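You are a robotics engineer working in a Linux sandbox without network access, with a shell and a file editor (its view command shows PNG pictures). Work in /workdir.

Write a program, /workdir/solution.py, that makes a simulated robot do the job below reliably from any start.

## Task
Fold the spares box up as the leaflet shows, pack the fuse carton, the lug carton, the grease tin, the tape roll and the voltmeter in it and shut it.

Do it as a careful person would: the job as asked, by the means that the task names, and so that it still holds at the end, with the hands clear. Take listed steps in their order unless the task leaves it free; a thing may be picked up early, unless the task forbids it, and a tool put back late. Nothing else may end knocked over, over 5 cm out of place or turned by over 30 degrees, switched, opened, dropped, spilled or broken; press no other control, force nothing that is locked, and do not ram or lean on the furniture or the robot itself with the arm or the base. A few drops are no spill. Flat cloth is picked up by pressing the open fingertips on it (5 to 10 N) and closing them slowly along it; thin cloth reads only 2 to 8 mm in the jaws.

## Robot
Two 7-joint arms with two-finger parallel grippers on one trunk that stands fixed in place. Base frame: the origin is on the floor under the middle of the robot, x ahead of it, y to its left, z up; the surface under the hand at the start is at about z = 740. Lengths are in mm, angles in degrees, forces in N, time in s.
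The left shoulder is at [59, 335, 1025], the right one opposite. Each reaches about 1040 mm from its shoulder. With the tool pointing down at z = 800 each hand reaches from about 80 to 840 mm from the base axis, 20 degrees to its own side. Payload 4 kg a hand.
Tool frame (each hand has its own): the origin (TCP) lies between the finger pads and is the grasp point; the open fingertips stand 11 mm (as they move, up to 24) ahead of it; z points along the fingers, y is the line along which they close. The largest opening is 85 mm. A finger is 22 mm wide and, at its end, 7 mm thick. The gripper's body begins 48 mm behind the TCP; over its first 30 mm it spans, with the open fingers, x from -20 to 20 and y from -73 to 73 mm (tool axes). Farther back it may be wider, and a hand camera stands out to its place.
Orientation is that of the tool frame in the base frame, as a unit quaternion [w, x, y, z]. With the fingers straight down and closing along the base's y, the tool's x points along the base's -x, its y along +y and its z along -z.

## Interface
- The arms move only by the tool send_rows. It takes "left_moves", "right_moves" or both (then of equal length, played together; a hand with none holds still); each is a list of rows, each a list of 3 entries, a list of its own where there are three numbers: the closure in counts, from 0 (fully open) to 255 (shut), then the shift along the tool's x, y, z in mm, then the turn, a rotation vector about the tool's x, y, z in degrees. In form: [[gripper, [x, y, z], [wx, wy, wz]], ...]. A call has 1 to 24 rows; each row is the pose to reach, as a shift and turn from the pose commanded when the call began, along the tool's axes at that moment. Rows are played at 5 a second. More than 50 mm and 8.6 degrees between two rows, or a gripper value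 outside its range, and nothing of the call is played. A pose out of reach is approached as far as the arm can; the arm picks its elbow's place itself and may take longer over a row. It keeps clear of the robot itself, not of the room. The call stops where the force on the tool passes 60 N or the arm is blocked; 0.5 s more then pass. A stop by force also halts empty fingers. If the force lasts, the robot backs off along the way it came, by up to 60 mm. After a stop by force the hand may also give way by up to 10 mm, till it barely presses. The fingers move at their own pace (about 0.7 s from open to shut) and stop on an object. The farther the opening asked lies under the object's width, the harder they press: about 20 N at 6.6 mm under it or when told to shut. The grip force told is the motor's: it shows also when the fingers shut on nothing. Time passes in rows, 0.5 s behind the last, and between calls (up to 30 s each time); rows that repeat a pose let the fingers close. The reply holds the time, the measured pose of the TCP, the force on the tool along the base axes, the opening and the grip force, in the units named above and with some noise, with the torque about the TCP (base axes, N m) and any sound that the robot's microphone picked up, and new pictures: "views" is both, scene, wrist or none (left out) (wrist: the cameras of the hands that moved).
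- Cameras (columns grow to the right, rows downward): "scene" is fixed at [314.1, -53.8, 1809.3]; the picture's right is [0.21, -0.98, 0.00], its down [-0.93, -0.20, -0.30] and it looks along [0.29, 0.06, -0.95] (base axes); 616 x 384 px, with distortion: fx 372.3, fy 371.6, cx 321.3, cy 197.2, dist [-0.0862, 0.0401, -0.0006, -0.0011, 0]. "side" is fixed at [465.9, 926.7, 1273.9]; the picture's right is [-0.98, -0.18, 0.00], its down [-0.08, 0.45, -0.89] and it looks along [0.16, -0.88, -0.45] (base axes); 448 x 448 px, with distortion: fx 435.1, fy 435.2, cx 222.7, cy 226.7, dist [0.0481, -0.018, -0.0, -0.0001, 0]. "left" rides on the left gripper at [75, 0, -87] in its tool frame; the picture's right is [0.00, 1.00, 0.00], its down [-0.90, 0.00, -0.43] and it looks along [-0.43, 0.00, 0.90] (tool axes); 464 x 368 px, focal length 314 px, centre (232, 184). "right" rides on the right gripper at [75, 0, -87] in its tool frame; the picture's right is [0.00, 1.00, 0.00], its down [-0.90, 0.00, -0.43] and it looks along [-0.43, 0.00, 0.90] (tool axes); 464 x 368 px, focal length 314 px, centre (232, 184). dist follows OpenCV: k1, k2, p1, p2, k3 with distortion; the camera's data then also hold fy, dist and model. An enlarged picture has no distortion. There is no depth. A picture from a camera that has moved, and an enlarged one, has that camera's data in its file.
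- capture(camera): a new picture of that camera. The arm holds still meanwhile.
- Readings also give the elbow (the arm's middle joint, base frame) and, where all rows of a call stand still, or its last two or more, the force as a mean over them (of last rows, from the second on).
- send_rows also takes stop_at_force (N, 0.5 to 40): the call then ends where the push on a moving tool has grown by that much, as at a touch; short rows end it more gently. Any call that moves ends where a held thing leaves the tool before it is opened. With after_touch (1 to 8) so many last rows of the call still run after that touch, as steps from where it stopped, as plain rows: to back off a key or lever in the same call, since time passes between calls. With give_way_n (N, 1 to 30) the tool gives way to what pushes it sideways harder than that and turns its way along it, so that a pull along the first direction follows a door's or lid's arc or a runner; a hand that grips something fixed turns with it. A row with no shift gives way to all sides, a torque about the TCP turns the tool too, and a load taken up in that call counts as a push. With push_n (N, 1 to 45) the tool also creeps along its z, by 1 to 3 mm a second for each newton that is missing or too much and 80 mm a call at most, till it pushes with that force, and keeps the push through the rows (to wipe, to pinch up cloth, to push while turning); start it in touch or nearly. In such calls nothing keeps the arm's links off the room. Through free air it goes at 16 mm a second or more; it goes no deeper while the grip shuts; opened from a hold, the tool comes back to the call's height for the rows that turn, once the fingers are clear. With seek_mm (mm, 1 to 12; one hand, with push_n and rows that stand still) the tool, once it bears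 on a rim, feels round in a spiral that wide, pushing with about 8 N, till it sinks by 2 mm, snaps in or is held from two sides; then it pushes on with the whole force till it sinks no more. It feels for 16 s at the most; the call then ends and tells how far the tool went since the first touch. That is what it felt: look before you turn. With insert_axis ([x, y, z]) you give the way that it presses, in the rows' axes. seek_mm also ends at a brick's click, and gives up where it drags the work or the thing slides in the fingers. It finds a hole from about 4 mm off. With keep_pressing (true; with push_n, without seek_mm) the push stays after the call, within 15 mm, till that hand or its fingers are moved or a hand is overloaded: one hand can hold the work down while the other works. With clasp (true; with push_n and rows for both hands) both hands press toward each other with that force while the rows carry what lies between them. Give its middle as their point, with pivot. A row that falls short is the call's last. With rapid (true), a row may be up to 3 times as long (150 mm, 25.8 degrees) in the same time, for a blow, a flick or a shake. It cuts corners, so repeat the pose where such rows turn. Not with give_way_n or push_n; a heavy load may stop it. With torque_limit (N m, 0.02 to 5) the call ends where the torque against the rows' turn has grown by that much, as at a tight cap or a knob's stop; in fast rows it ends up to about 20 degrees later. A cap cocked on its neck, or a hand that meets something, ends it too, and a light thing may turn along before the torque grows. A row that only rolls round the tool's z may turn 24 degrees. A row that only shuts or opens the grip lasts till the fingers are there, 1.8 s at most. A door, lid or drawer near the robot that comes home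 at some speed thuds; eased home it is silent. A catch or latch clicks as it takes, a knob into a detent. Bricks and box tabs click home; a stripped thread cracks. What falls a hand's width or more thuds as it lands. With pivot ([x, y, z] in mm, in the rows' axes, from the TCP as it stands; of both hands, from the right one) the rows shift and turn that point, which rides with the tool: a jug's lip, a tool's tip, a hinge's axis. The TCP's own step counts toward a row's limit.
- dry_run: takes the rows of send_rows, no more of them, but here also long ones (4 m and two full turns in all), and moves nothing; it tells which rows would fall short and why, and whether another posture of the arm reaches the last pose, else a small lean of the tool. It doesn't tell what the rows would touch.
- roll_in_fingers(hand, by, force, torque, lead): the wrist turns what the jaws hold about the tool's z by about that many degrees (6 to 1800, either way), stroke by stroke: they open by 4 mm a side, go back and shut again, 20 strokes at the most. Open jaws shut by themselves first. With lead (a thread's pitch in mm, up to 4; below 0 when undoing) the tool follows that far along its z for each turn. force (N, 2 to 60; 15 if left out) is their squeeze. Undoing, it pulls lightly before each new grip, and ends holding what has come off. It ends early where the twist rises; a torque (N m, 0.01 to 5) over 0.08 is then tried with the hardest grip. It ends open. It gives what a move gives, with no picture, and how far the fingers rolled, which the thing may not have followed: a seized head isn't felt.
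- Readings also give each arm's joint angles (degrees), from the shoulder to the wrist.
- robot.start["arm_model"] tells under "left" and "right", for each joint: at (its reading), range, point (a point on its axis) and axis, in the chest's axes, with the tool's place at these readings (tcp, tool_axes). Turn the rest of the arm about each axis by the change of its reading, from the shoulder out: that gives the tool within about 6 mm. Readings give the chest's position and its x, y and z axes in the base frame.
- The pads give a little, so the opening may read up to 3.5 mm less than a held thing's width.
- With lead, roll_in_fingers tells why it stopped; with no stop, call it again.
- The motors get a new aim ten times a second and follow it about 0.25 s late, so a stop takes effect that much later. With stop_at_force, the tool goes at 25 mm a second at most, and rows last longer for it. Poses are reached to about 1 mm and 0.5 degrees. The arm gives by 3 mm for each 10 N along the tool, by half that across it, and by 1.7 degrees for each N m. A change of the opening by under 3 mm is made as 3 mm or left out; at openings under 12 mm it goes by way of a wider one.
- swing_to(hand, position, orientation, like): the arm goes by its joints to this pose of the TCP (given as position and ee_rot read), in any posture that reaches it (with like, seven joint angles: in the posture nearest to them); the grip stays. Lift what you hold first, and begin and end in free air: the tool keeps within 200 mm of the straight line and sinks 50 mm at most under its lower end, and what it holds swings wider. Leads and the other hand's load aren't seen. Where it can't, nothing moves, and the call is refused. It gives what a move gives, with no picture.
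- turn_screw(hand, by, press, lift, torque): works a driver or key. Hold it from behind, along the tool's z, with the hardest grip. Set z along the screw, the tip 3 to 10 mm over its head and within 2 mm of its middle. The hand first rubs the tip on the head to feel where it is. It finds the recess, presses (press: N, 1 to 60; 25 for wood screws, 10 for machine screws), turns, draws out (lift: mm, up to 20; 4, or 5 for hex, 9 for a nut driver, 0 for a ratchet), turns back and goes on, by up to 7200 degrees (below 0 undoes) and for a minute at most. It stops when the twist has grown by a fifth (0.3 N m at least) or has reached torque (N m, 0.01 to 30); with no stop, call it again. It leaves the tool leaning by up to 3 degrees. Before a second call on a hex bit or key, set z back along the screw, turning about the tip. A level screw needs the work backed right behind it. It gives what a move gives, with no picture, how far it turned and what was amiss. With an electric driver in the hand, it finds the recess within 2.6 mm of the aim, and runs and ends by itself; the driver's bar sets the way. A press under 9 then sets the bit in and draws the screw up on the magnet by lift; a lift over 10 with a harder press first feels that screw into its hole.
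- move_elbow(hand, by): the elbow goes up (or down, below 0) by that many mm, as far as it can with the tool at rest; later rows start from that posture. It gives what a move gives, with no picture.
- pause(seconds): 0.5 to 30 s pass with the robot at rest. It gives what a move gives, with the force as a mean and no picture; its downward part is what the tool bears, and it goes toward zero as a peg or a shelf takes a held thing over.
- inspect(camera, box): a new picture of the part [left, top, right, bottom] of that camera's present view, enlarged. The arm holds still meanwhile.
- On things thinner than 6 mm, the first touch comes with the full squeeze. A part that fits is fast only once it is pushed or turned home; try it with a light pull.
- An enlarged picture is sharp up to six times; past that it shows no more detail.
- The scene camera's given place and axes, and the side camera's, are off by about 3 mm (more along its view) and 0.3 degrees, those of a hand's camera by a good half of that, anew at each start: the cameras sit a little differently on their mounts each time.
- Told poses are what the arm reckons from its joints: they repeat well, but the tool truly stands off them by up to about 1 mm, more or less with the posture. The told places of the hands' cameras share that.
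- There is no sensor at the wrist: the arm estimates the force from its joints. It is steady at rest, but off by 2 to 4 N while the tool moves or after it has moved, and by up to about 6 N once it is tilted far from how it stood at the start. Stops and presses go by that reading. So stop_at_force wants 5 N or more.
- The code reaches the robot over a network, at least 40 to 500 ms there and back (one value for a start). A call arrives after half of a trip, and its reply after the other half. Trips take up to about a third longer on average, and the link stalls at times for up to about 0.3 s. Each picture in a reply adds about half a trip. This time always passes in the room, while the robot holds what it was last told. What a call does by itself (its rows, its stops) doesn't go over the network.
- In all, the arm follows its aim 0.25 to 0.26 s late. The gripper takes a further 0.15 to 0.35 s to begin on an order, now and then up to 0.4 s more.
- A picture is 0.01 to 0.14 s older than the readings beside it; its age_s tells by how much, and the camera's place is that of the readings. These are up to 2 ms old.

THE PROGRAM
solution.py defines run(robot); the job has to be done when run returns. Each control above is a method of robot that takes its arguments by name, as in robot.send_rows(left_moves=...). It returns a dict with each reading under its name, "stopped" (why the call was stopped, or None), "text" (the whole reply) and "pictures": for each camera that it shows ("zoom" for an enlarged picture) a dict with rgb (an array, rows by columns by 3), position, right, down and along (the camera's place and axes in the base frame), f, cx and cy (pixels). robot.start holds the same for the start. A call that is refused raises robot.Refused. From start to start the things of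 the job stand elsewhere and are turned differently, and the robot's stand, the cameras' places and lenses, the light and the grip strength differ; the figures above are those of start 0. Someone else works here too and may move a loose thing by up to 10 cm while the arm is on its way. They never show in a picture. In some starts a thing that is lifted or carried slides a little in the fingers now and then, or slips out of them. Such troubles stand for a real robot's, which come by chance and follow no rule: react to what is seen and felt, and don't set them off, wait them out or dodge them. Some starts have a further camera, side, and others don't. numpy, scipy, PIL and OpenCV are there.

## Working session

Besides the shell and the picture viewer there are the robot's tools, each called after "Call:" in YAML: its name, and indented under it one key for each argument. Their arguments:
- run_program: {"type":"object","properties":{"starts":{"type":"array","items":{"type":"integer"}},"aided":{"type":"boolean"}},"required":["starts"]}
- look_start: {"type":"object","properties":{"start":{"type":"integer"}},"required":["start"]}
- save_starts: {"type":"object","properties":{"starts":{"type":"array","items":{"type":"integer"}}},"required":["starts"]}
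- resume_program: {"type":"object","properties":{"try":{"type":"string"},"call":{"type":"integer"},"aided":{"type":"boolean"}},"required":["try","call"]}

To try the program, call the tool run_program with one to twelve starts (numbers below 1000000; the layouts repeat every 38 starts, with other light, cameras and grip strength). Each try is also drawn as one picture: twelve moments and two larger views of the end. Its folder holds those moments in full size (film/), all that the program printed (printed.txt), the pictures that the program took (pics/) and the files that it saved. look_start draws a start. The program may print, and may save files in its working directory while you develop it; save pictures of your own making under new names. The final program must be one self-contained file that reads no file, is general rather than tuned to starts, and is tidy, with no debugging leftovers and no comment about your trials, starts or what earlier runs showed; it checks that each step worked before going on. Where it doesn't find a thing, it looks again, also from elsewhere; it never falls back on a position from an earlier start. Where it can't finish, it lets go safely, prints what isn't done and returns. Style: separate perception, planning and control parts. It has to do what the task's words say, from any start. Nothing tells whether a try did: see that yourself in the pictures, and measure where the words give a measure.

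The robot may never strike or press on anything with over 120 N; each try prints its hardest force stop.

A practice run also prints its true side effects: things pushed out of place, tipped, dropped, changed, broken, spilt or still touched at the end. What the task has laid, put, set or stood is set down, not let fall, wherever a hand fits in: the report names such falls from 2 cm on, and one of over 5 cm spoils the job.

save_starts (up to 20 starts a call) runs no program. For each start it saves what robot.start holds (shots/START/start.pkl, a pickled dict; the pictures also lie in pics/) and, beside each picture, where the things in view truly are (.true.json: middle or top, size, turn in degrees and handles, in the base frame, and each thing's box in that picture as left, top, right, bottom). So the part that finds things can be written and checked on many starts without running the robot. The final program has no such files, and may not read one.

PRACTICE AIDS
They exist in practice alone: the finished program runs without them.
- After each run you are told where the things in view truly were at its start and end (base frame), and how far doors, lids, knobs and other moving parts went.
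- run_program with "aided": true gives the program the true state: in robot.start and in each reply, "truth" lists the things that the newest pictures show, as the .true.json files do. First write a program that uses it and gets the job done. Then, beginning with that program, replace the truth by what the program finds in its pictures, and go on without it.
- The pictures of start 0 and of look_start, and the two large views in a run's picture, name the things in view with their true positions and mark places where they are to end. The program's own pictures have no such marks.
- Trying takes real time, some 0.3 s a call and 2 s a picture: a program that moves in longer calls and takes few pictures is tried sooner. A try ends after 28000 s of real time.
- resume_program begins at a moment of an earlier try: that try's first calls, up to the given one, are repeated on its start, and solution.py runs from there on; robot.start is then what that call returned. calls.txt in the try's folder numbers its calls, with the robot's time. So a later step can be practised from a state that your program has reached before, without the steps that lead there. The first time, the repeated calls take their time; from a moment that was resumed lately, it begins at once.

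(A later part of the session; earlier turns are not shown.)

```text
truly, at the end (base frame, mm): spares box middle [491.0, -50.0, 741.0], turned -88.0 degrees; fuse carton middle [459.0, -96.0, 752.0], turned -88.0 degrees; spares box inside top [493.0, -50.0, 743.0], turned -88.0 degrees; lug carton middle [459.0, -9.0, 753.0], turned -88.0 degrees; grease tin middle [512.0, 10.0, 752.0], turned 150.0 degrees; tape roll middle [517.0, -46.0, 752.0], turned 147.0 degrees; voltmeter middle [519.0, -109.0, 753.0], turned 2.0 degrees; spares box right back ear middle [564.0, -124.0, 764.0], turned to 89.4 degrees (shut 90.0, open 0.0); spares box left back ear middle [560.0, 29.0, 764.0], turned to 89.4 degrees (shut 90.0, open 0.0); spares box right lid wing middle [499.0, -147.0, 766.0], turned to 89.2 degrees (shut 90.0, open 0.0); spares box left lid wing middle [493.0, 48.0, 766.0], turned to 88.0 degrees (shut 90.0, open 0.0); spares box right side middle [494.0, -151.0, 764.0], turned to 89.7 degrees (shut 90.0, open 0.0); spares box left side middle [488.0, 52.0, 764.0], turned to 89.7 degrees (shut 90.0, open 0.0); spares box lid middle [498.0, -49.0, 783.0], turned to 95.1 degrees (shut 90.0, open 0.0); spares box back wall middle [566.0, -48.0, 764.0], turned to 87.3 degrees (shut 90.0, open 0.0); spares box left front ear middle [418.0, 21.0, 764.0], turned to 89.6 degrees (shut 90.0, open 0.0)
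truly, parts that move: spares box left back ear turns from 90 (shut) to 0 (open) degrees: 0 at the start, -31 to 150.7 on the way, 89.4 at the end; spares box left side turns from 90 (shut) to 0 (open) degrees: 0 at the start, -0.1 to 147.5 on the way, 89.7 at the end; spares box left lid wing turns from 90 (shut) to 0 (open) degrees: 0 at the start, 0 to 152.2 on the way, 88 at the end; spares box right lid wing turns from 90 (shut) to 0 (open) degrees: 0 at the start, 0 to 154.9 on the way, 89.2 at the end; spares box right back ear turns from 90 (shut) to 0 (open) degrees: 0 at the start, -27.9 to 151.4 on the way, 89.4 at the end; spares box left front ear turns from 90 (shut) to 0 (open) degrees: -0 at the start, -31 to 152.4 on the way, 89.6 at the end; spares box back wall turns from 90 (shut) to 0 (open) degrees: -0 at the start, -0.2 to 90.5 on the way, 87.3 at the end; spares box right side turns from 90 (shut) to 0 (open) degrees: 0 at the start, -0.2 to 146.7 on the way, 89.7 at the end
#92 239s send_ L(-102,32,9) F(-1,-0,2) op3 j-11,1,74,-28 R(-64,-61,10) F(-1,-1,2) op32 j-38,34,26,27 lfe=90 ls=90 lbe=87 iw=64 fw=88 wt=87 rfe=90 B499,-43,742/-90/0 stopped in row 7 (right hand): the held thing left the tool; the commanded pose is now the measured one
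The box is folded, packed and shut.

start 51: the program ran to its end; ended at 209 s after 95 calls; force stops 0; side effects: none; picture: runs/034_start51/film.png
truly, at the start (base frame, mm): spares box middle [589.0, -6.0, 741.0], turned -145.0 degrees; fuse carton middle [425.0, 455.0, 749.0], turned -85.0 degrees; spares box inside top [590.0, -7.0, 743.0], turned -145.0 degrees; lug carton middle [538.0, 328.0, 750.0], turned -56.0 degrees; grease tin middle [426.0, 209.0, 749.0], turned -67.0 degrees; tape roll middle [328.0, 86.0, 749.0], turned 4.0 degrees; voltmeter middle [366.0, -142.0, 750.0], turned 131.0 degrees; leaflet middle [785.0, 381.0, 873.0], turned -95.0 degrees; spares box right front ear middle [431.0, 6.0, 741.0], turned to -0.0 degrees (shut 90.0, open 0.0); spares box right side middle [487.0, -76.0, 741.0], turned to 0.0 degrees (shut 90.0, open 0.0); spares box left front ear middle [635.0, 147.0, 741.0], turned to -0.0 degrees (shut 90.0, open 0.0); spares box front wall middle [534.0, 74.0, 741.0], turned to -0.0 degrees (shut 90.0, open 0.0); spares box wall top middle [519.0, 95.0, 741.0], turned to -0.0 degrees (shut 90.0, open 0.0); spares box inner wall middle [505.0, 116.0, 741.0], turned to 0.0 degrees (shut 90.0, open 0.0); spares box right back ear middle [542.0, -155.0, 741.0], turned to 0.0 degrees (shut 90.0, open 0.0); spares box back wall middle [644.0, -85.0, 741.0], turned to -0.0 degrees (shut 90.0, open 0.0)
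truly, at the end (base frame, mm): spares box middle [496.0, -94.0, 742.0], turned -90.0 degrees; fuse carton middle [425.0, 455.0, 749.0], turned -85.0 degrees; spares box inside top [497.0, -94.0, 743.0], turned -90.0 degrees; lug carton middle [538.0, 328.0, 750.0], turned -56.0 degrees; grease tin middle [426.0, 209.0, 749.0], turned -67.0 degrees; tape roll middle [328.0, 86.0, 749.0], turned 4.0 degrees; voltmeter middle [327.0, -280.0, 750.0], turned 131.0 degrees; spares box left back ear middle [591.0, 30.0, 743.0], turned to 0.5 degrees (shut 90.0, open 0.0); spares box right back ear middle [592.0, -217.0, 742.0], turned to 0.3 degrees (shut 90.0, open 0.0); spares box left side middle [495.0, 30.0, 742.0], turned to 2.0 degrees (shut 90.0, open 0.0); spares box right side middle [496.0, -218.0, 742.0], turned to -0.2 degrees (shut 90.0, open 0.0); spares box left lid wing middle [687.0, 21.0, 742.0], turned to 1.4 degrees (shut 90.0, open 0.0); spares box right lid wing middle [687.0, -207.0, 742.0], turned to 0.8 degrees (shut 90.0, open 0.0); spares box back wall middle [593.0, -94.0, 742.0], turned to 0.1 degrees (shut 90.0, open 0.0); spares box left front ear middle [396.0, 30.0, 742.0], turned to 0.1 degrees (shut 90.0, open 0.0); spares box right front ear middle [397.0, -218.0, 742.0], turned to 0.1 degrees (shut 90.0, open 0.0)
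truly, parts that move: spares box right front ear turns from 90 (shut) to 0 (open) degrees: -0 at the start, -0 to 0.2 on the way, 0.1 at the end; spares box right side turns from 90 (shut) to 0 (open) degrees: 0 at the start, -0.3 to 0.5 on the way, -0.2 at the end; spares box left front ear turns from 90 (shut) to 0 (open) degrees: -0 at the start, -0 to 0.1 on the way, 0.1 at the end; spares box front wall turns from 90 (shut) to 0 (open) degrees: -0 at the start, -0 to 0.7 on the way, 0.3 at the end; spares box wall top turns from 90 (shut) to 0 (open) degrees: -0 at the start, -0.4 to -0 on the way, -0.4 at the end; spares box inner wall turns from 90 (shut) to 0 (open) degrees: 0 at the start, -0.3 to 0 on the way, -0.3 at the end; spares box right back ear turns from 90 (shut) to 0 (open) degrees: 0 at the start, 0 to 0.7 on the way, 0.3 at the end; spares box back wall turns from 90 (shut) to 0 (open) degrees: -0 at the start, -0.3 to 1.1 on the way, 0.1 at the end
Stopped: the sides are not folded up. Not done: fold the sides, fold the ears, lock the front wall, fold the flap and the wings, pack the spares, shut the lid

start 57: the program ran to its end; ended at 444 s after 246 calls; force stops 0; side effects: none; picture: runs/034_start57/film.png
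truly, at the start (base frame, mm): spares box middle [503.0, -53.0, 741.0], turned -95.0 degrees; fuse carton middle [453.0, 232.0, 749.0], turned -97.0 degrees; spares box inside top [505.0, -53.0, 743.0], turned -95.0 degrees; lug carton middle [562.0, 154.0, 750.0], turned 80.0 degrees; grease tin middle [371.0, 159.0, 749.0], turned 176.0 degrees; tape roll middle [391.0, -335.0, 749.0], turned 151.0 degrees; voltmeter middle [544.0, -279.0, 750.0], turned -28.0 degrees; spares box left front ear middle [415.0, 79.0, 741.0], turned to -0.0 degrees (shut 90.0, open 0.0); spares box left side middle [514.0, 70.0, 741.0], turned to 0.0 degrees (shut 90.0, open 0.0); spares box right side middle [493.0, -177.0, 741.0], turned to 0.0 degrees (shut 90.0, open 0.0); spares box right front ear middle [394.0, -168.0, 741.0], turned to -0.0 degrees (shut 90.0, open 0.0); spares box right back ear middle [589.0, -185.0, 741.0], turned to 0.0 degrees (shut 90.0, open 0.0); spares box left back ear middle [609.0, 62.0, 741.0], turned to 0.0 degrees (shut 90.0, open 0.0); spares box front wall middle [407.0, -45.0, 741.0], turned to -0.0 degrees (shut 90.0, open 0.0); spares box wall top middle [381.0, -43.0, 741.0], turned to -0.0 degrees (shut 90.0, open 0.0); spares box inner wall middle [356.0, -41.0, 741.0], turned to 0.0 degrees (shut 90.0, open 0.0)
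truly, at the end (base frame, mm): spares box middle [490.0, -116.0, 741.0], turned -88.0 degrees; fuse carton middle [461.0, -161.0, 752.0], turned -88.0 degrees; spares box inside top [492.0, -116.0, 743.0], turned -88.0 degrees; lug carton middle [461.0, -75.0, 753.0], turned 92.0 degrees; grease tin middle [511.0, -55.0, 752.0], turned 173.0 degrees; tape roll middle [515.0, -112.0, 752.0], turned 152.0 degrees; voltmeter middle [516.0, -175.0, 753.0], turned 2.0 degrees; spares box left back ear middle [559.0, -38.0, 764.0], turned to 89.4 degrees (shut 90.0, open 0.0); spares box right back ear middle [564.0, -190.0, 764.0], turned to 89.4 degrees (shut 90.0, open 0.0); spares box right lid wing middle [497.0, -214.0, 767.0], turned to 87.6 degrees (shut 90.0, open 0.0); spares box left lid wing middle [491.0, -18.0, 767.0], turned to 87.6 degrees (shut 90.0, open 0.0); spares box right side middle [493.0, -218.0, 764.0], turned to 89.4 degrees (shut 90.0, open 0.0); spares box left side middle [487.0, -14.0, 764.0], turned to 89.4 degrees (shut 90.0, open 0.0); spares box lid middle [497.0, -116.0, 784.0], turned to 93.7 degrees (shut 90.0, open 0.0); spares box back wall middle [565.0, -114.0, 764.0], turned to 88.5 degrees (shut 90.0, open 0.0); spares box right front ear middle [422.0, -191.0, 764.0], turned to 89.6 degrees (shut 90.0, open 0.0)
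truly, parts that move: spares box left front ear turns from 90 (shut) to 0 (open) degrees: -0 at the start, -27.9 to 154.1 on the way, 89.6 at the end; spares box left side turns from 90 (shut) to 0 (open) degrees: 0 at the start, -0.1 to 146.6 on the way, 89.4 at the end; spares box right side turns from 90 (shut) to 0 (open) degrees: 0 at the start, -0.1 to 147.9 on the way, 89.4 at the end; spares box right front ear turns from 90 (shut) to 0 (open) degrees: -0 at the start, -32.6 to 151.2 on the way, 89.6 at the end; spares box right back ear turns from 90 (shut) to 0 (open) degrees: 0 at the start, -32.5 to 150.4 on the way, 89.4 at the end; spares box left back ear turns from 90 (shut) to 0 (open) degrees: 0 at the start, -27.9 to 153.4 on the way, 89.4 at the end; spares box front wall turns from 90 (shut) to 0 (open) degrees: -0 at the start, -0 to 90.8 on the way, 89.3 at the end; spares box wall top turns from 90 (shut) to 0 (open) degrees: -0 at the start, -0 to 89.8 on the way, 89.8 at the end
#161 321s send_ L(-416,39,240) F(1,-2,0) j-62,10,71,81 R(59,23,14) F(0,-0,2) op36 j17,-18,41,-0 rs=89 rbe=86 rfe=90 bw=14 iw=97 wt=82 fw=89 lbe=88 lfe=90 B495,-117,741/-88/0 stopped in row 5 (right hand): the force on the tool changed by as much as was asked; the commanded pose now lies on the row's line, as far 
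The box is folded, packed and shut.

start 61: the program ran to its end; ended at 585 s after 298 calls; force stops 0; side effects: spares on the floor; picture: runs/034_start61/film.png
truly, at the start (base frame, mm): spares box middle [633.0, -25.0, 741.0], turned 105.0 degrees; fuse carton middle [573.0, 242.0, 749.0], turned 114.0 degrees; spares box inside top [632.0, -26.0, 743.0], turned 105.0 degrees; lug carton middle [399.0, 223.0, 750.0], turned 36.0 degrees; grease tin middle [694.0, 214.0, 749.0], turned -19.0 degrees; tape roll middle [384.0, -280.0, 749.0], turned 174.0 degrees; voltmeter middle [515.0, -303.0, 750.0], turned -104.0 degrees; spares box lid middle [452.0, -74.0, 741.0], turned to 0.0 degrees (shut 90.0, open 0.0); spares box left lid wing middle [479.0, -185.0, 741.0], turned to 0.0 degrees (shut 90.0, open 0.0); spares box lid flap middle [367.0, -97.0, 741.0], turned to 0.0 degrees (shut 90.0, open 0.0); spares box back wall middle [540.0, -50.0, 741.0], turned to -0.0 degrees (shut 90.0, open 0.0); spares box left back ear middle [573.0, -170.0, 741.0], turned to 0.0 degrees (shut 90.0, open 0.0); spares box right back ear middle [508.0, 69.0, 741.0], turned to 0.0 degrees (shut 90.0, open 0.0); spares box right side middle [601.0, 95.0, 741.0], turned to 0.0 degrees (shut 90.0, open 0.0); spares box right lid wing middle [419.0, 35.0, 741.0], turned to 0.0 degrees (shut 90.0, open 0.0); spares box right front ear middle [697.0, 120.0, 741.0], turned to -0.0 degrees (shut 90.0, open 0.0)
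truly, at the end (base frame, mm): spares box middle [343.0, 50.0, 1.0], turned -78.0 degrees; fuse carton middle [230.0, -21.0, 55.0], turned 102.0 degrees; lug carton middle [295.0, 71.0, 13.0], turned 99.0 degrees; grease tin middle [190.0, 64.0, 69.0], turned -31.0 degrees; tape roll middle [197.0, 4.0, 66.0], turned -96.0 degrees; voltmeter middle [170.0, -119.0, 56.0], turned 49.0 degrees
truly, parts that move: spares box lid turns from 90 (shut) to 0 (open) degrees: 0 at the start, -0.7 to 11.7 on the way, -0.3 at the end; spares box left lid wing turns from 90 (shut) to 0 (open) degrees: 0 at the start, 0 to 159.3 on the way, 91.5 at the end; spares box lid flap turns from 90 (shut) to 0 (open) degrees: 0 at the start, 0 to 107.2 on the way, 59.2 at the end; spares box back wall turns from 90 (shut) to 0 (open) degrees: -0 at the start, -0.3 to 54 on the way, 10 at the end; spares box left back ear turns from 90 (shut) to 0 (open) degrees: 0 at the start, -28.4 to 151.5 on the way, 87 at the end; spares box right back ear turns from 90 (shut) to 0 (open) degrees: 0 at the start, -27.9 to 150.7 on the way, 85.9 at the end; spares box right side turns from 90 (shut) to 0 (open) degrees: 0 at the start, -0.1 to 146.7 on the way, 88.9 at the end; spares box right lid wing turns from 90 (shut) to 0 (open) degrees: 0 at the start, 0 to 153.1 on the way, 87.6 at the end
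#278 542s send_ L(41,-90,40) F(-3,-1,-2) j-26,100,54,-169 R(154,-19,136) F(4,1,-1) j-66,34,-9,39  B343,50,1/-78/0  right hand out of reach, approached as far as the arm can: row 16 (row 16: joint 4 at its end (1 is at the shoulder); short by 11.0 mm and 0.0 degrees) heard: thud, thud, thud, thud
Stopped: the box is not seen well enough. Not done: shut the lid
```

```bash
cd /workdir; ls; ls runs | tail -30; wc -l d3/*.py
```

```text
d2
d3
dev
pics
runs
shots
solution.py
start0
tmp
029_start0
029_start24
029_start4
030_start0
030_start24
030_start4
031_start23
031_start24
031_start33
031_start4
031_start7
032_start1
032_start2
032_start24
032_start3
032_start33
032_start7
033_start24
034_start38
034_start39
034_start43
034_start44
034_start46
034_start47
034_start48
034_start49
034_start50
034_start51
034_start57
034_start61
  107 d3/ctrl.py
   27 d3/dbg.py
   40 d3/dbg2.py
  249 d3/fold.py
   84 d3/geom.py
  334 d3/job.py
    3 d3/mk.py
   76 d3/mock.py
  100 d3/model.py
  145 d3/plan.py
   81 d3/poses.py
    5 d3/r1.py
    9 d3/res.py
  348 d3/see.py
   30 d3/trueeyes.py
 1638 total
```

```bash
cd /workdir; cat d3/geom.py d3/model.py d3/poses.py
```

```text
"""Folds the spares box as its leaflet shows, packs the five spares and shuts it.

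Parts: geometry, models, perception, planning, control, and the job itself.
Lengths are in mm and angles in degrees. The box's frame has its origin on the table under
the middle of the base, y toward the lid, x to the right and z up.
"""
import contextlib
import itertools
import re
from collections import namedtuple

import cv2
import numpy as np
from scipy import ndimage
from scipy.spatial.transform import Rotation

# ======================================================================== geometry

LEFT, RIGHT = -1, 1
NAME = {LEFT: 'left', RIGHT: 'right'}
TABLE = 740.0
X, Y, UP = np.eye(3)
Spot = namedtuple('Spot', 'x y yaw')     # where something lies, in the base frame


def vec(*values):
    return np.array(values, float)


def sin(deg):
    return np.sin(np.radians(deg))


def cos(deg):
    return np.cos(np.radians(deg))


def wrap(deg, period=360):
    return (deg + period / 2) % period - period / 2


def span(first, last, step):
    return np.linspace(first, last, 1 + max(1, int(np.ceil(abs(last - first) / step))))


def rotation(vector):
    return Rotation.from_rotvec(np.radians(vector)).as_matrix()


def rotvec(R):
    return np.degrees(Rotation.from_matrix(R).as_rotvec())


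class Pose:
    """A rigid placement; that of a hand may also carry the closure of its jaws."""

    def __init__(self, p, R, grip=None):
        self.p, self.R, self.grip = np.asarray(p, float), R, grip

    def __mul__(self, other):
        return Pose(self.at(other.p), self.R @ other.R, other.grip)

    def inverse(self):
        return Pose(-self.R.T @ self.p, self.R.T)

    def at(self, points):
        return self.p + np.asarray(points, float) @ self.R.T

    def shifted(self, *step):
        return Pose(self.p + np.ravel(step), self.R, self.grip)

    def gripping(self, grip):
        return Pose(self.p, self.R, grip)


def on_table(x, y, yaw):
    return Pose([x, y, TABLE], rotation(UP * yaw))


def hinged(point, axis, angle):
    """The motion that turns space about an axis through a point."""
    R = rotation(np.asarray(axis, float) * angle)
    return Pose(point - R @ np.asarray(point, float), R)


# ======================================================================== models

CARD = 3.0          # thickness of the card
SIDE = 101.5        # the creases round the base lie at x = +-SIDE and y = +-END
END = 74.0
RIM = 48.3          # height of the rolled front wall
LID_CREASE = 119.1
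FLAP_CREASE = 256.8
WING_CREASE = 97.0
MIDDLE = vec(0, 61, 0)      # middle of the flat blank
SQUARE = -90.0              # the yaw at which the lid points away from the robot

Panel = namedtuple('Panel', 'parent crease flat outline')


def symmetric(half):
    return half + [(-x, y) for x, y in reversed(half)]


def strip(width, near, far):
    return symmetric([(width, near), (width, far)])


def blank_panels():
    """Each panel with its parent, a point of its crease, the way it lies from there, and its flat outline."""
    panels = {
        'base': Panel(None, None, None, strip(SIDE, -END, END)),
        'front wall': Panel('base', (0, -END), -Y, strip(103.3, -END, -119.3)),
        'wall top': Panel('front wall', (0, -119.3), -Y, strip(99, -119.3, -125.9)),
        'inner wall': Panel('wall top', (0, -125.9), -Y, symmetric(
            [(99, -125.9), (96, -170.3), (73, -170.3), (71, -173.3), (39, -173.3), (37, -170.3)])),
        'back wall': Panel('base', (0, END), Y, strip(101.8, END, LID_CREASE)),
        'lid': Panel('back wall', (0, LID_CREASE), Y, strip(98, LID_CREASE, 258)),
        'lid flap': Panel('lid', (0, FLAP_CREASE), Y, symmetric([(92.8, FLAP_CREASE), (80.7, 295.7)])),
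    }
    for s, name in NAME.items():
        def mirrored(*points):
            return [(s * x, y) for x, y in points]
        panels[name + ' side'] = Panel('base', (s * SIDE, 0), s * X, mirrored(
            (SIDE, -71), (147.3, -71), (147.3, 71), (SIDE, 71)))
        panels[name + ' front ear'] = Panel(name + ' side', (0, -70.7), -Y, mirrored(
            (105.2, -70.7), (145.7, -70.7), (145.7, -109.5), (135.5, -130), (105.2, -130)))
        panels[name + ' back ear'] = Panel(name + ' side', (0, 70.5), Y, mirrored(
            (105.2, 70.5), (145.7, 70.5), (145.7, 104), (135.5, 124.3), (105.2, 124.3)))
        panels[name + ' lid wing'] = Panel('lid', (s * WING_CREASE, 0), s * X, mirrored(
            (97, 126.5), (104, 128), (115, 134), (125, 146), (134.8, 165), (134.8, 237), (97, 251.9)))
    return panels


PANELS = blank_panels()
CREASES = [name for name in PANELS if name != 'base']


def folded(angles):
    """Where the flat blank's points go, panel by panel, in the box's frame."""
    poses = {'base': Pose(np.zeros(3), np.eye(3))}
    for name in CREASES:
        parent, crease, flat, _ = PANELS[name]
        poses[name] = poses[parent]
        if angles.get(name):
            poses[name] = poses[parent] * hinged(vec(*crease, CARD / 2), np.cross(flat, UP), angles[name])
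    return poses


# A spare's size, its place and yaw in the box, and the jaws' direction from its length; in packing order.
Spare = namedtuple('Spare', 'length width height round place yaw jaws')
SPARES = {
    'voltmeter': Spare(58, 36, 20, False, (60, 23), 90, 90),
    'tape roll': Spare(52, 52, 19, True, (-3, 24), 0, 0),
    'grease tin': Spare(48, 48, 19, True, (-60, 22), 55, 0),
    'fuse carton': Spare(66, 40, 18, False, (44, -31), 0, 0),
    'lug carton': Spare(70, 38, 20, False, (-42, -32), 0, 0),
}

# The display and the lettering on the voltmeter's dark top: half length, edges across, and paleness.
VOLTMETER_FACE = [(22.3, -6, 13.3, 1.0), (20, -14, -9.5, 0.6)]

# The leaflet's stand: its width and depth, its sheet's lean, and the dark drawings low on the sheet.
# Its frame has the origin at the right end of the front edge, with x along that edge.
STAND = (420, 193)
SHEET_LEAN = 30
DRAWINGS = [[(60, 15), (153, 15), (153, 84), (60, 84)],
            [(253, 52), (330, 85), (369, 50), (369, 40), (293, 14), (253, 42)],
            [(12, 148), (70, 170), (102, 140), (102, 130), (42, 110), (12, 137)]]

OPEN, SHUT = 0, 255
TIP = vec(0, 0, 23.6)       # the end of the shut fingers in the tool's frame, and their corners
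TIP_CORNERS = np.array([[x, y, z] for x in (-11, 11) for y, z in ((-13, 18), (-4.3, 23.6), (4.3, 23.6), (13, 18))])
INWARD, AWAY, OUTWARD = 90, 0, -90      # where a hand's camera faces


def closure(opening):
    return SHUT if opening <= 0 else int(round((85 - opening) * 3))


def tip_depth(opening):
    """How far the fingertips stand ahead of the TCP at this opening."""
    return np.sqrt(57 ** 2 - (opening / 2 - 6.4) ** 2) - 33


# ======================================================================== planning: hand poses


def hand(s, heading, side=0, toward=0):
    """The turn of a hand that leans to its own side and toward the robot, with its camera at that heading."""
    x = vec(-sin(s * heading), cos(heading), 0)
    return rotation(Y * s * side) @ rotation(X * toward) @ np.column_stack([x, np.cross(x, UP), -UP])


def lean_and_heading(s, R):
    axis = np.cross(R[:, 2], UP)
    size = max(np.linalg.norm(axis), 1e-9)
    lean = axis / size * np.degrees(np.arctan2(size, -R[2, 2]))
    x = rotation(-lean) @ R[:, 0]
    return lean, wrap(s * np.degrees(np.arctan2(-x[0], x[1])) - 40) + 40


def placed(point, R, tool_point=TIP, grip=SHUT):
    return Pose(point - R @ np.asarray(tool_point, float), R, grip)


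def touching(point, normal, R):
    """The shut fingers touch a plane at a point, from the side that its normal points to."""
    depth = -(TIP_CORNERS @ R.T) @ normal
    weight = np.exp((depth - depth.max()) / 1.5)
    contact = weight @ TIP_CORNERS / weight.sum()
    return placed(point + (depth.max() + (R @ contact) @ normal) * normal, R, contact)


def jaw(point, R, toward, opening):
    """The open hand with the end of one pad at a point: that of the finger on the side `toward`."""
    side = np.sign(R[:, 1] @ toward)
    return placed(point, R, [0, side * max(opening, 10) / 2, tip_depth(opening)], closure(opening))


def grounded(pose, height):
    """The shut hand shifted up or down till its lowest corner is at that height."""
    return pose.shifted(0, 0, height - pose.at(TIP_CORNERS)[:, 2].min())


def pressing(point, R, depth=13):
    """Poses that set the shut fingers on a point; the arm's give turns the depth into a steady push."""
    touch = touching(point, UP, R)
    return [touch.shifted(0, 0, z) for z in (12, 2, -depth / 2, -depth)]


class Crease:
    """A crease through a point; its panel lies along `flat` at 0 degrees and along `raised` at 90."""

    def __init__(self, point, flat, raised=UP):
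        self.point, self.flat, self.raised = vec(*point), flat, raised

    def outward(self, angle):
        return sin(angle) * self.flat - cos(angle) * self.raised

    def at(self, angle, radius, gap=0.0):
        """A point on the panel's outer face, or that far off it."""
        along = cos(angle) * self.flat + sin(angle) * self.raised
        return self.point + radius * along + (CARD / 2 + gap) * self.outward(angle)

    def push(self, angle, radius, R, gap=0.0):
        return touching(self.at(angle, radius, gap), self.outward(angle), R)


def transit(s, here, there, height):
    """A way up, round and across to a place over `there`, with the fingertips at least that high.

    The hand rolls the way that its last joint allows. Between leans of different directions
    it stands upright, which keeps the wrist from flipping over.
    """
    here, there = (pose.shifted(0, 0, max(0, height - pose.at(TIP)[2])) for pose in (here, there))
    (lean, first), (new_lean, last) = lean_and_heading(s, here.R), lean_and_heading(s, there.R)
    way = [here]
    if abs(last - first) > 15:
        way += [Pose(here.p, rotation(lean) @ hand(s, h), there.grip) for h in span(first, last, 92)[1:]]
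    sizes = np.linalg.norm(lean), np.linalg.norm(new_lean)
    if min(sizes) > 15 and lean @ new_lean < 0.5 * sizes[0] * sizes[1]:
        way.append(Pose((here.p + there.p) / 2, hand(s, last), there.grip))
    return way + [there]
```

```bash
cd /workdir; cat d3/ctrl.py d3/fold.py
```

```text
# ======================================================================== control

GRIP_ROWS = 7       # rows that the fingers may need to follow an order
TOUCH = 12          # the force in N that counts as a touch


class Blocked(Exception):
    """A move ended early: something was in the way, or a pose was out of reach."""


class Arms:
    """Moves the hands through poses of the base frame and keeps track of what they were last told."""

    def __init__(self, robot):
        self.robot, self.reply, self.clicks = robot, robot.start, 0
        self.aim = {s: self.measured(s).gripping(closure(min(85, self.opening(s)))) for s in NAME}

    def measured(self, s):
        w, x, y, z = self.reply[NAME[s] + '_ee_rot']
        return Pose(self.reply[NAME[s] + '_position'], Rotation.from_quat([x, y, z, w]).as_matrix())

    def force(self, s):
        return vec(*self.reply[NAME[s] + '_contact_force'])

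    def opening(self, s):
        return self.reply[NAME[s] + '_opening']

    def joints(self, s):
        return vec(*self.reply[NAME[s] + '_joint angles'])

    def call(self, control, **arguments):
        self.reply = getattr(self.robot, control)(**arguments)
        self.clicks += sum(line.count('click') for line in self.reply['text'].split('\n') if 'heard' in line)

    def wait(self, seconds):
        self.call('pause', seconds=seconds)

    def picture(self, camera):
        return self.robot.capture(camera=camera)['pictures'][camera]

    def rows(self, s, way, step=48):
        """The way cut into rows that are short enough."""
        rows, a = [], self.aim[s]
        for b in way:
            turn, shift = rotvec(a.R.T @ b.R), b.p - a.p
            only_rolls = np.linalg.norm(shift) < 0.01 and np.hypot(*turn[:2]) < 0.01
            count = max(np.linalg.norm(shift) / step, np.linalg.norm(turn) / (23 if only_rolls else 8.4))
            count = max(1, int(np.ceil(count - 1e-6)))
            grip = a.grip if b.grip is None else b.grip
            rows += [Pose(a.p + shift * k, a.R @ rotation(turn * k), grip) for k in np.arange(1, count + 1) / count]
            a = rows[-1]
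        return rows

    def move(self, ways, step=48):
        """Play a way for one hand, or for each at the same time."""
        rows = {s: self.rows(s, way, step) for s, way in ways.items()}
        for _ in range(12):
            count = max(map(len, rows.values()))
            rows = {s: r + [r[-1]] * (count - len(r)) for s, r in rows.items()}
            aims = dict(self.aim)
            played = self.send({s: r[:24] for s, r in rows.items()})
            if played == count:
                return
            rest = {s: rows[s][played:] if s in rows else [aims[s]] for s in NAME
                    if s in rows or self.reply['stopped']}
            rows = {s: self.rows(s, way, step) for s, way in rest.items()}
        raise Blocked('the move keeps being stopped')

    def feel(self, s, pose):
        """Move one hand slowly toward a pose till it touches something; returns how far it fell short."""
        try:
            self.send({s: self.rows(s, [pose], 12)}, stop_at_force=TOUCH)
        except Blocked:
            pass
        return np.linalg.norm(self.aim[s].p - pose.p)

    def send(self, rows, **options):
        """Play one call; returns how many of its rows are done."""
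        moves = {}
        for s, poses in rows.items():
            steps = [self.aim[s].inverse() * pose for pose in poses]
            moves[NAME[s] + '_moves'] = [[q.grip, q.p.tolist(), rotvec(q.R).tolist()] for q in steps]
        self.call('send_rows', **moves, **options)
        played, stopped = len(poses), self.reply['stopped']
        if stopped:
            row = re.search(r'row (\d+)', stopped)
            played = int(row.group(1)) - 1 if row else 0
        for s in NAME:
            told = rows[s][min(played, len(poses) - 1)] if s in rows else self.aim[s]
            short = NAME[s] + ' hand out of reach' in self.reply['text']
            self.aim[s] = self.measured(s).gripping(told.grip) if stopped or short else told
        if stopped and 'left the tool' not in stopped:
            raise Blocked(stopped.split(';')[0])
        if 'out of reach' in self.reply['text']:
            raise Blocked('a pose is out of reach')
        return played

    def swing(self, s, pose, like):
        """Take up the pose, in free air, in the posture nearest to those joint angles."""
        x, y, z, w = Rotation.from_matrix(pose.R).as_quat()
        try:
            self.call('swing_to', hand=NAME[s], position=pose.p.tolist(), orientation=[w, x, y, z], like=list(like))
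        except self.robot.Refused:
            return
        self.aim[s] = self.measured(s).gripping(self.aim[s].grip) if self.reply['stopped'] else pose


# ======================================================================== control: the folds


class Hands:
    """Both hands, moved in the frame of something that lies on the table."""

    def __init__(self, arms, frame):
        self.arms, self.frame = arms, frame

    def aim(self, s):
        return self.frame.inverse() * self.arms.aim[s]

    def go(self, ways, step=48):
        self.arms.move({s: [self.frame * pose for pose in way] for s, way in ways.items()}, step)

    def reach(self, ways, height=90):
        """Like go, with a free way to over each hand's first pose before it."""
        self.go({s: self.free_way(s, way[0], height) + way for s, way in ways.items()})

    def free_way(self, s, pose, height):
        """A transit that lasts long enough for the fingers to take their new opening."""
        way = transit(s, self.aim(s), pose, height)
        if way[0].grip == pose.grip:
            return way
        lift, whole = (len(self.arms.rows(s, [self.frame * step for step in part])) for part in (way[:1], way))
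        return way + way[-1:] * (GRIP_ROWS + lift - whole)


def holding(s, x, lean=45):
    return pressing(vec(x, 0, CARD), hand(s, INWARD, lean))


def scooping(s, point, lean=35):
    """The part-open hand with its lower finger as a wedge under a side."""
    return jaw(point, hand(s, AWAY, lean), s * X, 40)


def tilt_by_edge(hands):
    """Raise the flat blank by friction on its right edge; that starts the crease of the left side."""
    def at(angle, reach=242):
        point = vec(reach * cos(angle) - SIDE, 30, reach * sin(angle) - 0.5)
        return placed(point, hand(RIGHT, INWARD), TIP + 11 * X)
    clear = at(0, 260)
    hands.reach({LEFT: holding(LEFT, -SIDE), RIGHT: [clear.shifted(0, 0, 20), clear.shifted(0, 0, 8)]})
    creep = [at(0, reach) for reach in span(257, 242, 3.75)] + [at(angle) for angle in (0, 0.5, 1, 1.5, 2, 3, 4)]
    hands.go({RIGHT: creep + [at(angle) for angle in span(5.5, 42, 2.2)] + [at(42)] * 5
              + [at(angle) for angle in span(39, 0.5, 3.5)] + [at(0.5, 267)]})


def tilt_by_side(hands, s):
    """Raise the blank by its started side; that starts the crease of the other."""
    far = Crease((-s * SIDE, 0, 4), s * X)
    hands.reach({-s: holding(-s, -s * SIDE), s: [scooping(s, vec(s * 160, 0, z)) for z in (20, 4)]})
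    angles = [*span(3, 45, 4), *[45] * 6, *span(41, 3, 5)]
    hands.go({s: [scooping(s, vec(s * x, 0, 4)) for x in (146, 135)]
              + [scooping(s, far.at(angle, 230, -CARD / 2)) for angle in angles]
              + [scooping(s, vec(s * x, 0, 4)) for x in (137, 160)]})


def fold_side(hands, s):
    """Fold a started side far over and hold it there, so that it springs back to upright."""
    side = Crease((s * SIDE, 0, CARD / 2), s * X)

    def at(angle):
        return scooping(s, side.at(angle, 35), np.interp(angle, [125, 160], [35, 22]))
    hands.reach({-s: holding(-s, 0), s: [scooping(s, vec(s * 160, 0, z)) for z in (20, 4)]})
    hands.go({s: [scooping(s, vec(s * x, 0, 4)) for x in (148, 137)] + [at(angle) for angle in span(15, 160, 10)]})
    hands.arms.wait(3.5)
    hands.go({s: [at(angle) for angle in span(148, 80, 14)] + [at(80).shifted(s * 20, 0, 5)]})


def fold_ear(hands, s, end):
    """Fold in the front (end = -1) or the back ear of a raised side."""
    ear, R = Crease((s * (SIDE + 1), end * 70.6, 14), end * Y, -s * X), hand(s, AWAY)
    radius = 42 - 2 * end
    ways = {s: [ear.push(-30, radius, R, 10)]}
    hold = holding(-s, -s * 5, 40)
    if np.linalg.norm(hands.aim(-s).p - hold[-1].p) > 3:
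        ways[-s] = hold
    hands.reach(ways, 80)
    hands.go({s: [ear.push(angle, radius, R) for angle in span(-20, 158, 14)]})
    hands.arms.wait(3.5)
    hands.go({s: [ear.push(angle, radius, R) for angle in span(143, 80, 21)] + [ear.push(80, radius, R, 6)]})


ROLLER, HOLDER = RIGHT, LEFT    # the hand that rolls the front wall and the one that holds the box meanwhile
ROLL_X = HOLDER * 62            # where the wall is rolled


def front_hand(toward):
    """The turn of the hand at the front wall; it leans clear of its own shoulder and of the other arm."""
    return hand(ROLLER, INWARD, 17.5 - toward, toward)


def holding_side(lift=0, grip=SHUT, height=10):
    """The pinch on a side, with the box rolled by that angle about the foot of the other side."""
    point = vec(HOLDER * (2 * SIDE * cos(lift) - SIDE), 32, height + 2 * SIDE * sin(lift))
    return placed(point, hand(HOLDER, AWAY, 0, -18), grip=grip)


def take_side(hands, front_way):
    over = holding_side(grip=closure(50))
    hands.reach({ROLLER: front_way, HOLDER: [over.shifted(HOLDER * 3, 0, 35), over.shifted(HOLDER, 0, 0)]})
    hands.go({HOLDER: [holding_side()]})


def roll_front_wall(hands):
    """Raise the front wall and crease its top and inner part over the ears. The side stays pinched."""
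    ready = touching(vec(ROLL_X, -194, CARD), UP, front_hand(35))
    take_side(hands, [ready])
    lowering = [holding_side(lift) for lift in (12, 8, 4, 1)] + [holding_side(height=z) for z in (3, -4)]
    hands.go({HOLDER: [holding_side(lift) for lift in (2, 5, 9, 12, 12, 12)] + lowering,
              ROLLER: [ready.shifted(0, y, 0) for y in (0, 0, 0, 0, 6, 12, 17, 22, 27, 32, 32, 32)]})
    wall = Crease((ROLL_X, -END, CARD / 2), -Y)
    top = Crease((ROLL_X, -END, RIM - CARD / 2), -Y)
    inner = Crease((ROLL_X, -67.4, RIM - CARD / 2), -Y)
    hands.go({ROLLER: [wall.push(angle, 80, front_hand(35)) for angle in span(16, 90, 9)]
              + [top.push(90 + angle, 42, front_hand(35 - 35 * angle / 90)) for angle in span(0, 90, 12)]
              + [inner.push(180 + angle, 35, front_hand(0)) for angle in span(0, 54, 6)]})
    hands.arms.wait(2)
    hands.go({ROLLER: [inner.push(angle, 35, front_hand(0)) for angle in (210, 180)]
              + [placed(vec(ROLL_X, y, z), front_hand(lean)) for y, z, lean in ((-50, 75, 5), (-80, 90, 12), (-110, 95, 20))]})


def squeeze_front_wall(hands):
    """Catch the rolled wall in the jaws and squeeze it together, so that the tabs come over the slots."""
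    def at(y, z, lean, opening=42):
        return jaw(vec(ROLL_X, y, z + abs(2.5 - lean / 7)), front_hand(lean), -Y, opening)
    catch = [at(y, z, 25) for y, z in ((-140, 80), (-135, 60), (-125, 45), (-110, 42), (-95, 42), (-84, 42), (-76, 41))]
    sink = [at(-75.3, z, lean) for z, lean in ((36, 22), (31, 18), (27, 14), (23, 10), (18, 6), (13, 3), (9, 0), (6, 0))]
    hands.go({ROLLER: catch + sink})
    squeeze = [at(-75.5, z, 0, opening) for opening, z in ((36, 6), (30, 6), (24, 7), (18, 8), (12, 8), (0, 8))]
    hands.go({ROLLER: [pose for pose in squeeze for _ in range(4)]})
    thickness = hands.arms.opening(ROLLER)
    hands.go({ROLLER: [squeeze[-1].gripping(closure(45))], HOLDER: [holding_side(grip=closure(40))]})
    return thickness


def press_tabs(hands):
    """Press on the wall's top, so that the tabs click into their slots."""
    hands.reach({ROLLER: [touching(vec(0, -70, z), UP, front_hand(0)) for z in (56, 48, 42, 36, 36, 60)]}, 75)


def make_front_wall(hands, rolled):
    if rolled:
        take_side(hands, [placed(vec(ROLL_X, -120, 95), front_hand(20))])
        hands.go({HOLDER: [holding_side(height=z) for z in (3, -4)]})
    else:
        roll_front_wall(hands)
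    squeeze_front_wall(hands)
    press_tabs(hands)


FRONT, BACK = LEFT, RIGHT       # the hands at the front wall and at the lid, while the lid is worked on


def fold_flap(hands):
    """Raise the back wall by the lid's flap, then pinch the flap and fold it in."""
    hold = placed(vec(FRONT * 30, -70.7, 12), hand(FRONT, INWARD))
    x = BACK * 40

    def pitched(angle):
        return hinged(vec(0, -END - CARD / 2, 0), X, angle)

    def hook(pitch, back, opening):
        edge = (pitched(pitch) * folded({'back wall': back})['back wall']).at([x, 295.7, 0])
        return jaw(edge - 24 * UP, hand(BACK, OUTWARD, 28), Y, opening)

    def pinch(back, lid, flap, grip=SHUT):
        point = folded({'back wall': back, 'lid': lid, 'lid flap': flap})['lid flap'].at([x, FLAP_CREASE + 15, CARD / 2])
        return placed(point, rotation(X * (back + lid + flap - 90)) @ hand(BACK, OUTWARD, 28), grip=grip)
    hands.reach({FRONT: [hold.shifted(0, 0, z).gripping(closure(40)) for z in (45, 0)],
                 BACK: [hook(40, 0, 80).shifted(0, 32, 12)]})
    hands.go({FRONT: [hold]})
    hands.go({FRONT: [pitched(angle) * hold for angle in span(0, 40, 8)]})
    path = [(40 * (1 - t), 75 * t) for t in span(0, 1, 0.1)] + [(0, 83), (0, 91), (0, 99)]
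    openings = np.linspace(80, 30, len(path))
    hands.go({BACK: [hook(40, 0, 80).shifted(0, 8, 0)] + [hook(*step, w) for step, w in zip(path, openings)],
              FRONT: [pitched(pitch) * hold for pitch, _ in path[:1] + path]})
    hands.go({BACK: [pinch(88, 12, 0)] * 4})
    hands.go({BACK: [pinch(88 - 83 * t, 12 - 12 * t, 108 * t) for t in span(0, 1, 0.08)]})
    hands.arms.wait(2)
    hands.go({BACK: [pinch(5 + 15 * t, 0, 108 - 38 * t) for t in span(0.2, 1, 0.2)]})
    hands.go({BACK: [pinch(20, 0, 70, closure(70))], FRONT: [hold.gripping(closure(40))]})
    hands.go({BACK: [pinch(20, 0, 70, closure(70)).shifted(BACK * 50, -20, 80)], FRONT: [hands.aim(FRONT).shifted(0, 0, 70)]})


def fold_wing(hands, s, back):
    """Lay a finger under a wing of the hovering lid, press the lid flat and fold the wing far over."""
    R = hand(s, INWARD, 35, 25)

    def at(angle, gap=0):
        y = np.interp(angle, [45, 120], [185, 208])
        return Crease((s * WING_CREASE, y, CARD / 2), s * X).push(angle, 27, R, gap)

    def on_lid(angle):
        point = folded({'back wall': angle})['lid'].at([-s * 12, 200, CARD])
        return touching(point, UP, hand(-s, INWARD, 40, 15))
    under = grounded(at(33), 1.5)
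    hands.reach({s: [under.shifted(s * 25, 0, 0), under], -s: [on_lid(back + 15)]}, 110)
    hands.go({-s: [on_lid(angle) for angle in span(back + 5, 1, 7)] + [on_lid(0).shifted(0, 0, z) for z in (-6, -13)]})
    hands.go({s: [at(angle) for angle in span(45, 175, 13)]})
    hands.arms.wait(3.5)
    back_off = [at(angle) for angle in span(160, 80, 20)] + [at(80, 15), at(80, 15).shifted(s * 10, 0, 20)]
    hands.go({s: back_off, -s: [hands.aim(-s)] * (len(back_off) - 1) + [on_lid(angle) for angle in (-2, 1, 5, 10, 16, 25)]})


def lid_frame(back, lid):
    return folded({'back wall': back, 'lid': lid})['lid']


def lower_lid(hands, back, lid):
    """With the front wall held down, push the back wall up and the lid over, till its wings are in the box."""
    R = hand(BACK, INWARD, 50)
    flank = np.vstack([TIP_CORNERS] + [TIP_CORNERS[[0, 3, 4, 7]] - depth * UP for depth in range(1, 32)])

    def push(back, lid):
        frame = lid_frame(back, lid)
        point = frame.at([BACK * 76, LID_CREASE + np.interp(back + lid, [15, 90], [105, 90]), 0])
        pose, normal = placed(point, R), frame.R[:, 2]
        points = pose.at(flank)
        return pose.shifted(-normal * ((points[np.abs(points[:, 0]) < 98.5] - point) @ normal).max())
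    under = grounded(push(back, lid), 2)
    hold = pressing(vec(BACK * 10, -71, RIM), hand(FRONT, AWAY, 0, 38), 16)
    hands.reach({BACK: [under.shifted(BACK * 50, 0, 0), under], FRONT: hold}, 110)
    hands.go({BACK: [push(angle, lid) for angle in span(back, 90, 8)] + [push(90, angle) for angle in span(lid + 6, 58, 6)]})
    hands.go({FRONT: [hold[1], hold[1].shifted(0, -30, 30), hold[1].shifted(0, -65, 65)]})


def fork(lid, along, gap=0, lean=38, opening=39):
    """The open hand astride the flap's crease: one fingertip on the lid, the other in front of the flap."""
    point = lid_frame(90, lid).at([0, FLAP_CREASE + along, -gap])
    return jaw(point, hand(FRONT, INWARD, 0, lean - 90 + lid), Y, opening)


def tuck_flap(hands):
    """Take the lid over, back the box from behind, turn the flap in behind the front wall and press the lid shut."""
    stop = touching(vec(0, END + CARD / 2, 22), Y, hand(BACK, AWAY, 25))
    hands.reach({FRONT: [fork(56, -13, 25, 48), fork(58, -13, 10, 46), fork(62, -13, 0, 42), fork(66, -13)]}, 130)
    here = hands.aim(BACK)
    hands.go({BACK: [here.shifted(0, 8, 15), here.shifted(0, 70, 20)]})
    hands.reach({BACK: [stop.shifted(0, 14, 45), stop.shifted(0, 10, 0), stop]}, 100)
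    hands.go({FRONT: [fork(66, along) for along in span(-18, -42, 5)] + [fork(lid, -42) for lid in (69, 72, 75, 78, 80)]})
    turn_out = [(33, 39), (28, 39), (24, 39), (20, 43), (15, 50), (10, 62), (10, 75)]       # clear of the rim, then open
    hands.go({FRONT: [fork(80, -42, 0, *step) for step in turn_out] + [fork(lid, -42, 0, 90 - lid, 75) for lid in (83, 86, 89, 91, 93)]})
    hands.arms.wait(2.5)
    hands.go({FRONT: [hands.aim(FRONT).shifted(0, y, z) for y, z in ((0, 10), (0, 50), (-30, 120), (-30, 190))],
              BACK: [stop, stop.shifted(0, 12, 0), stop.shifted(BACK * 150, 15, 10), stop.shifted(BACK * 160, 0, 200)]})
```

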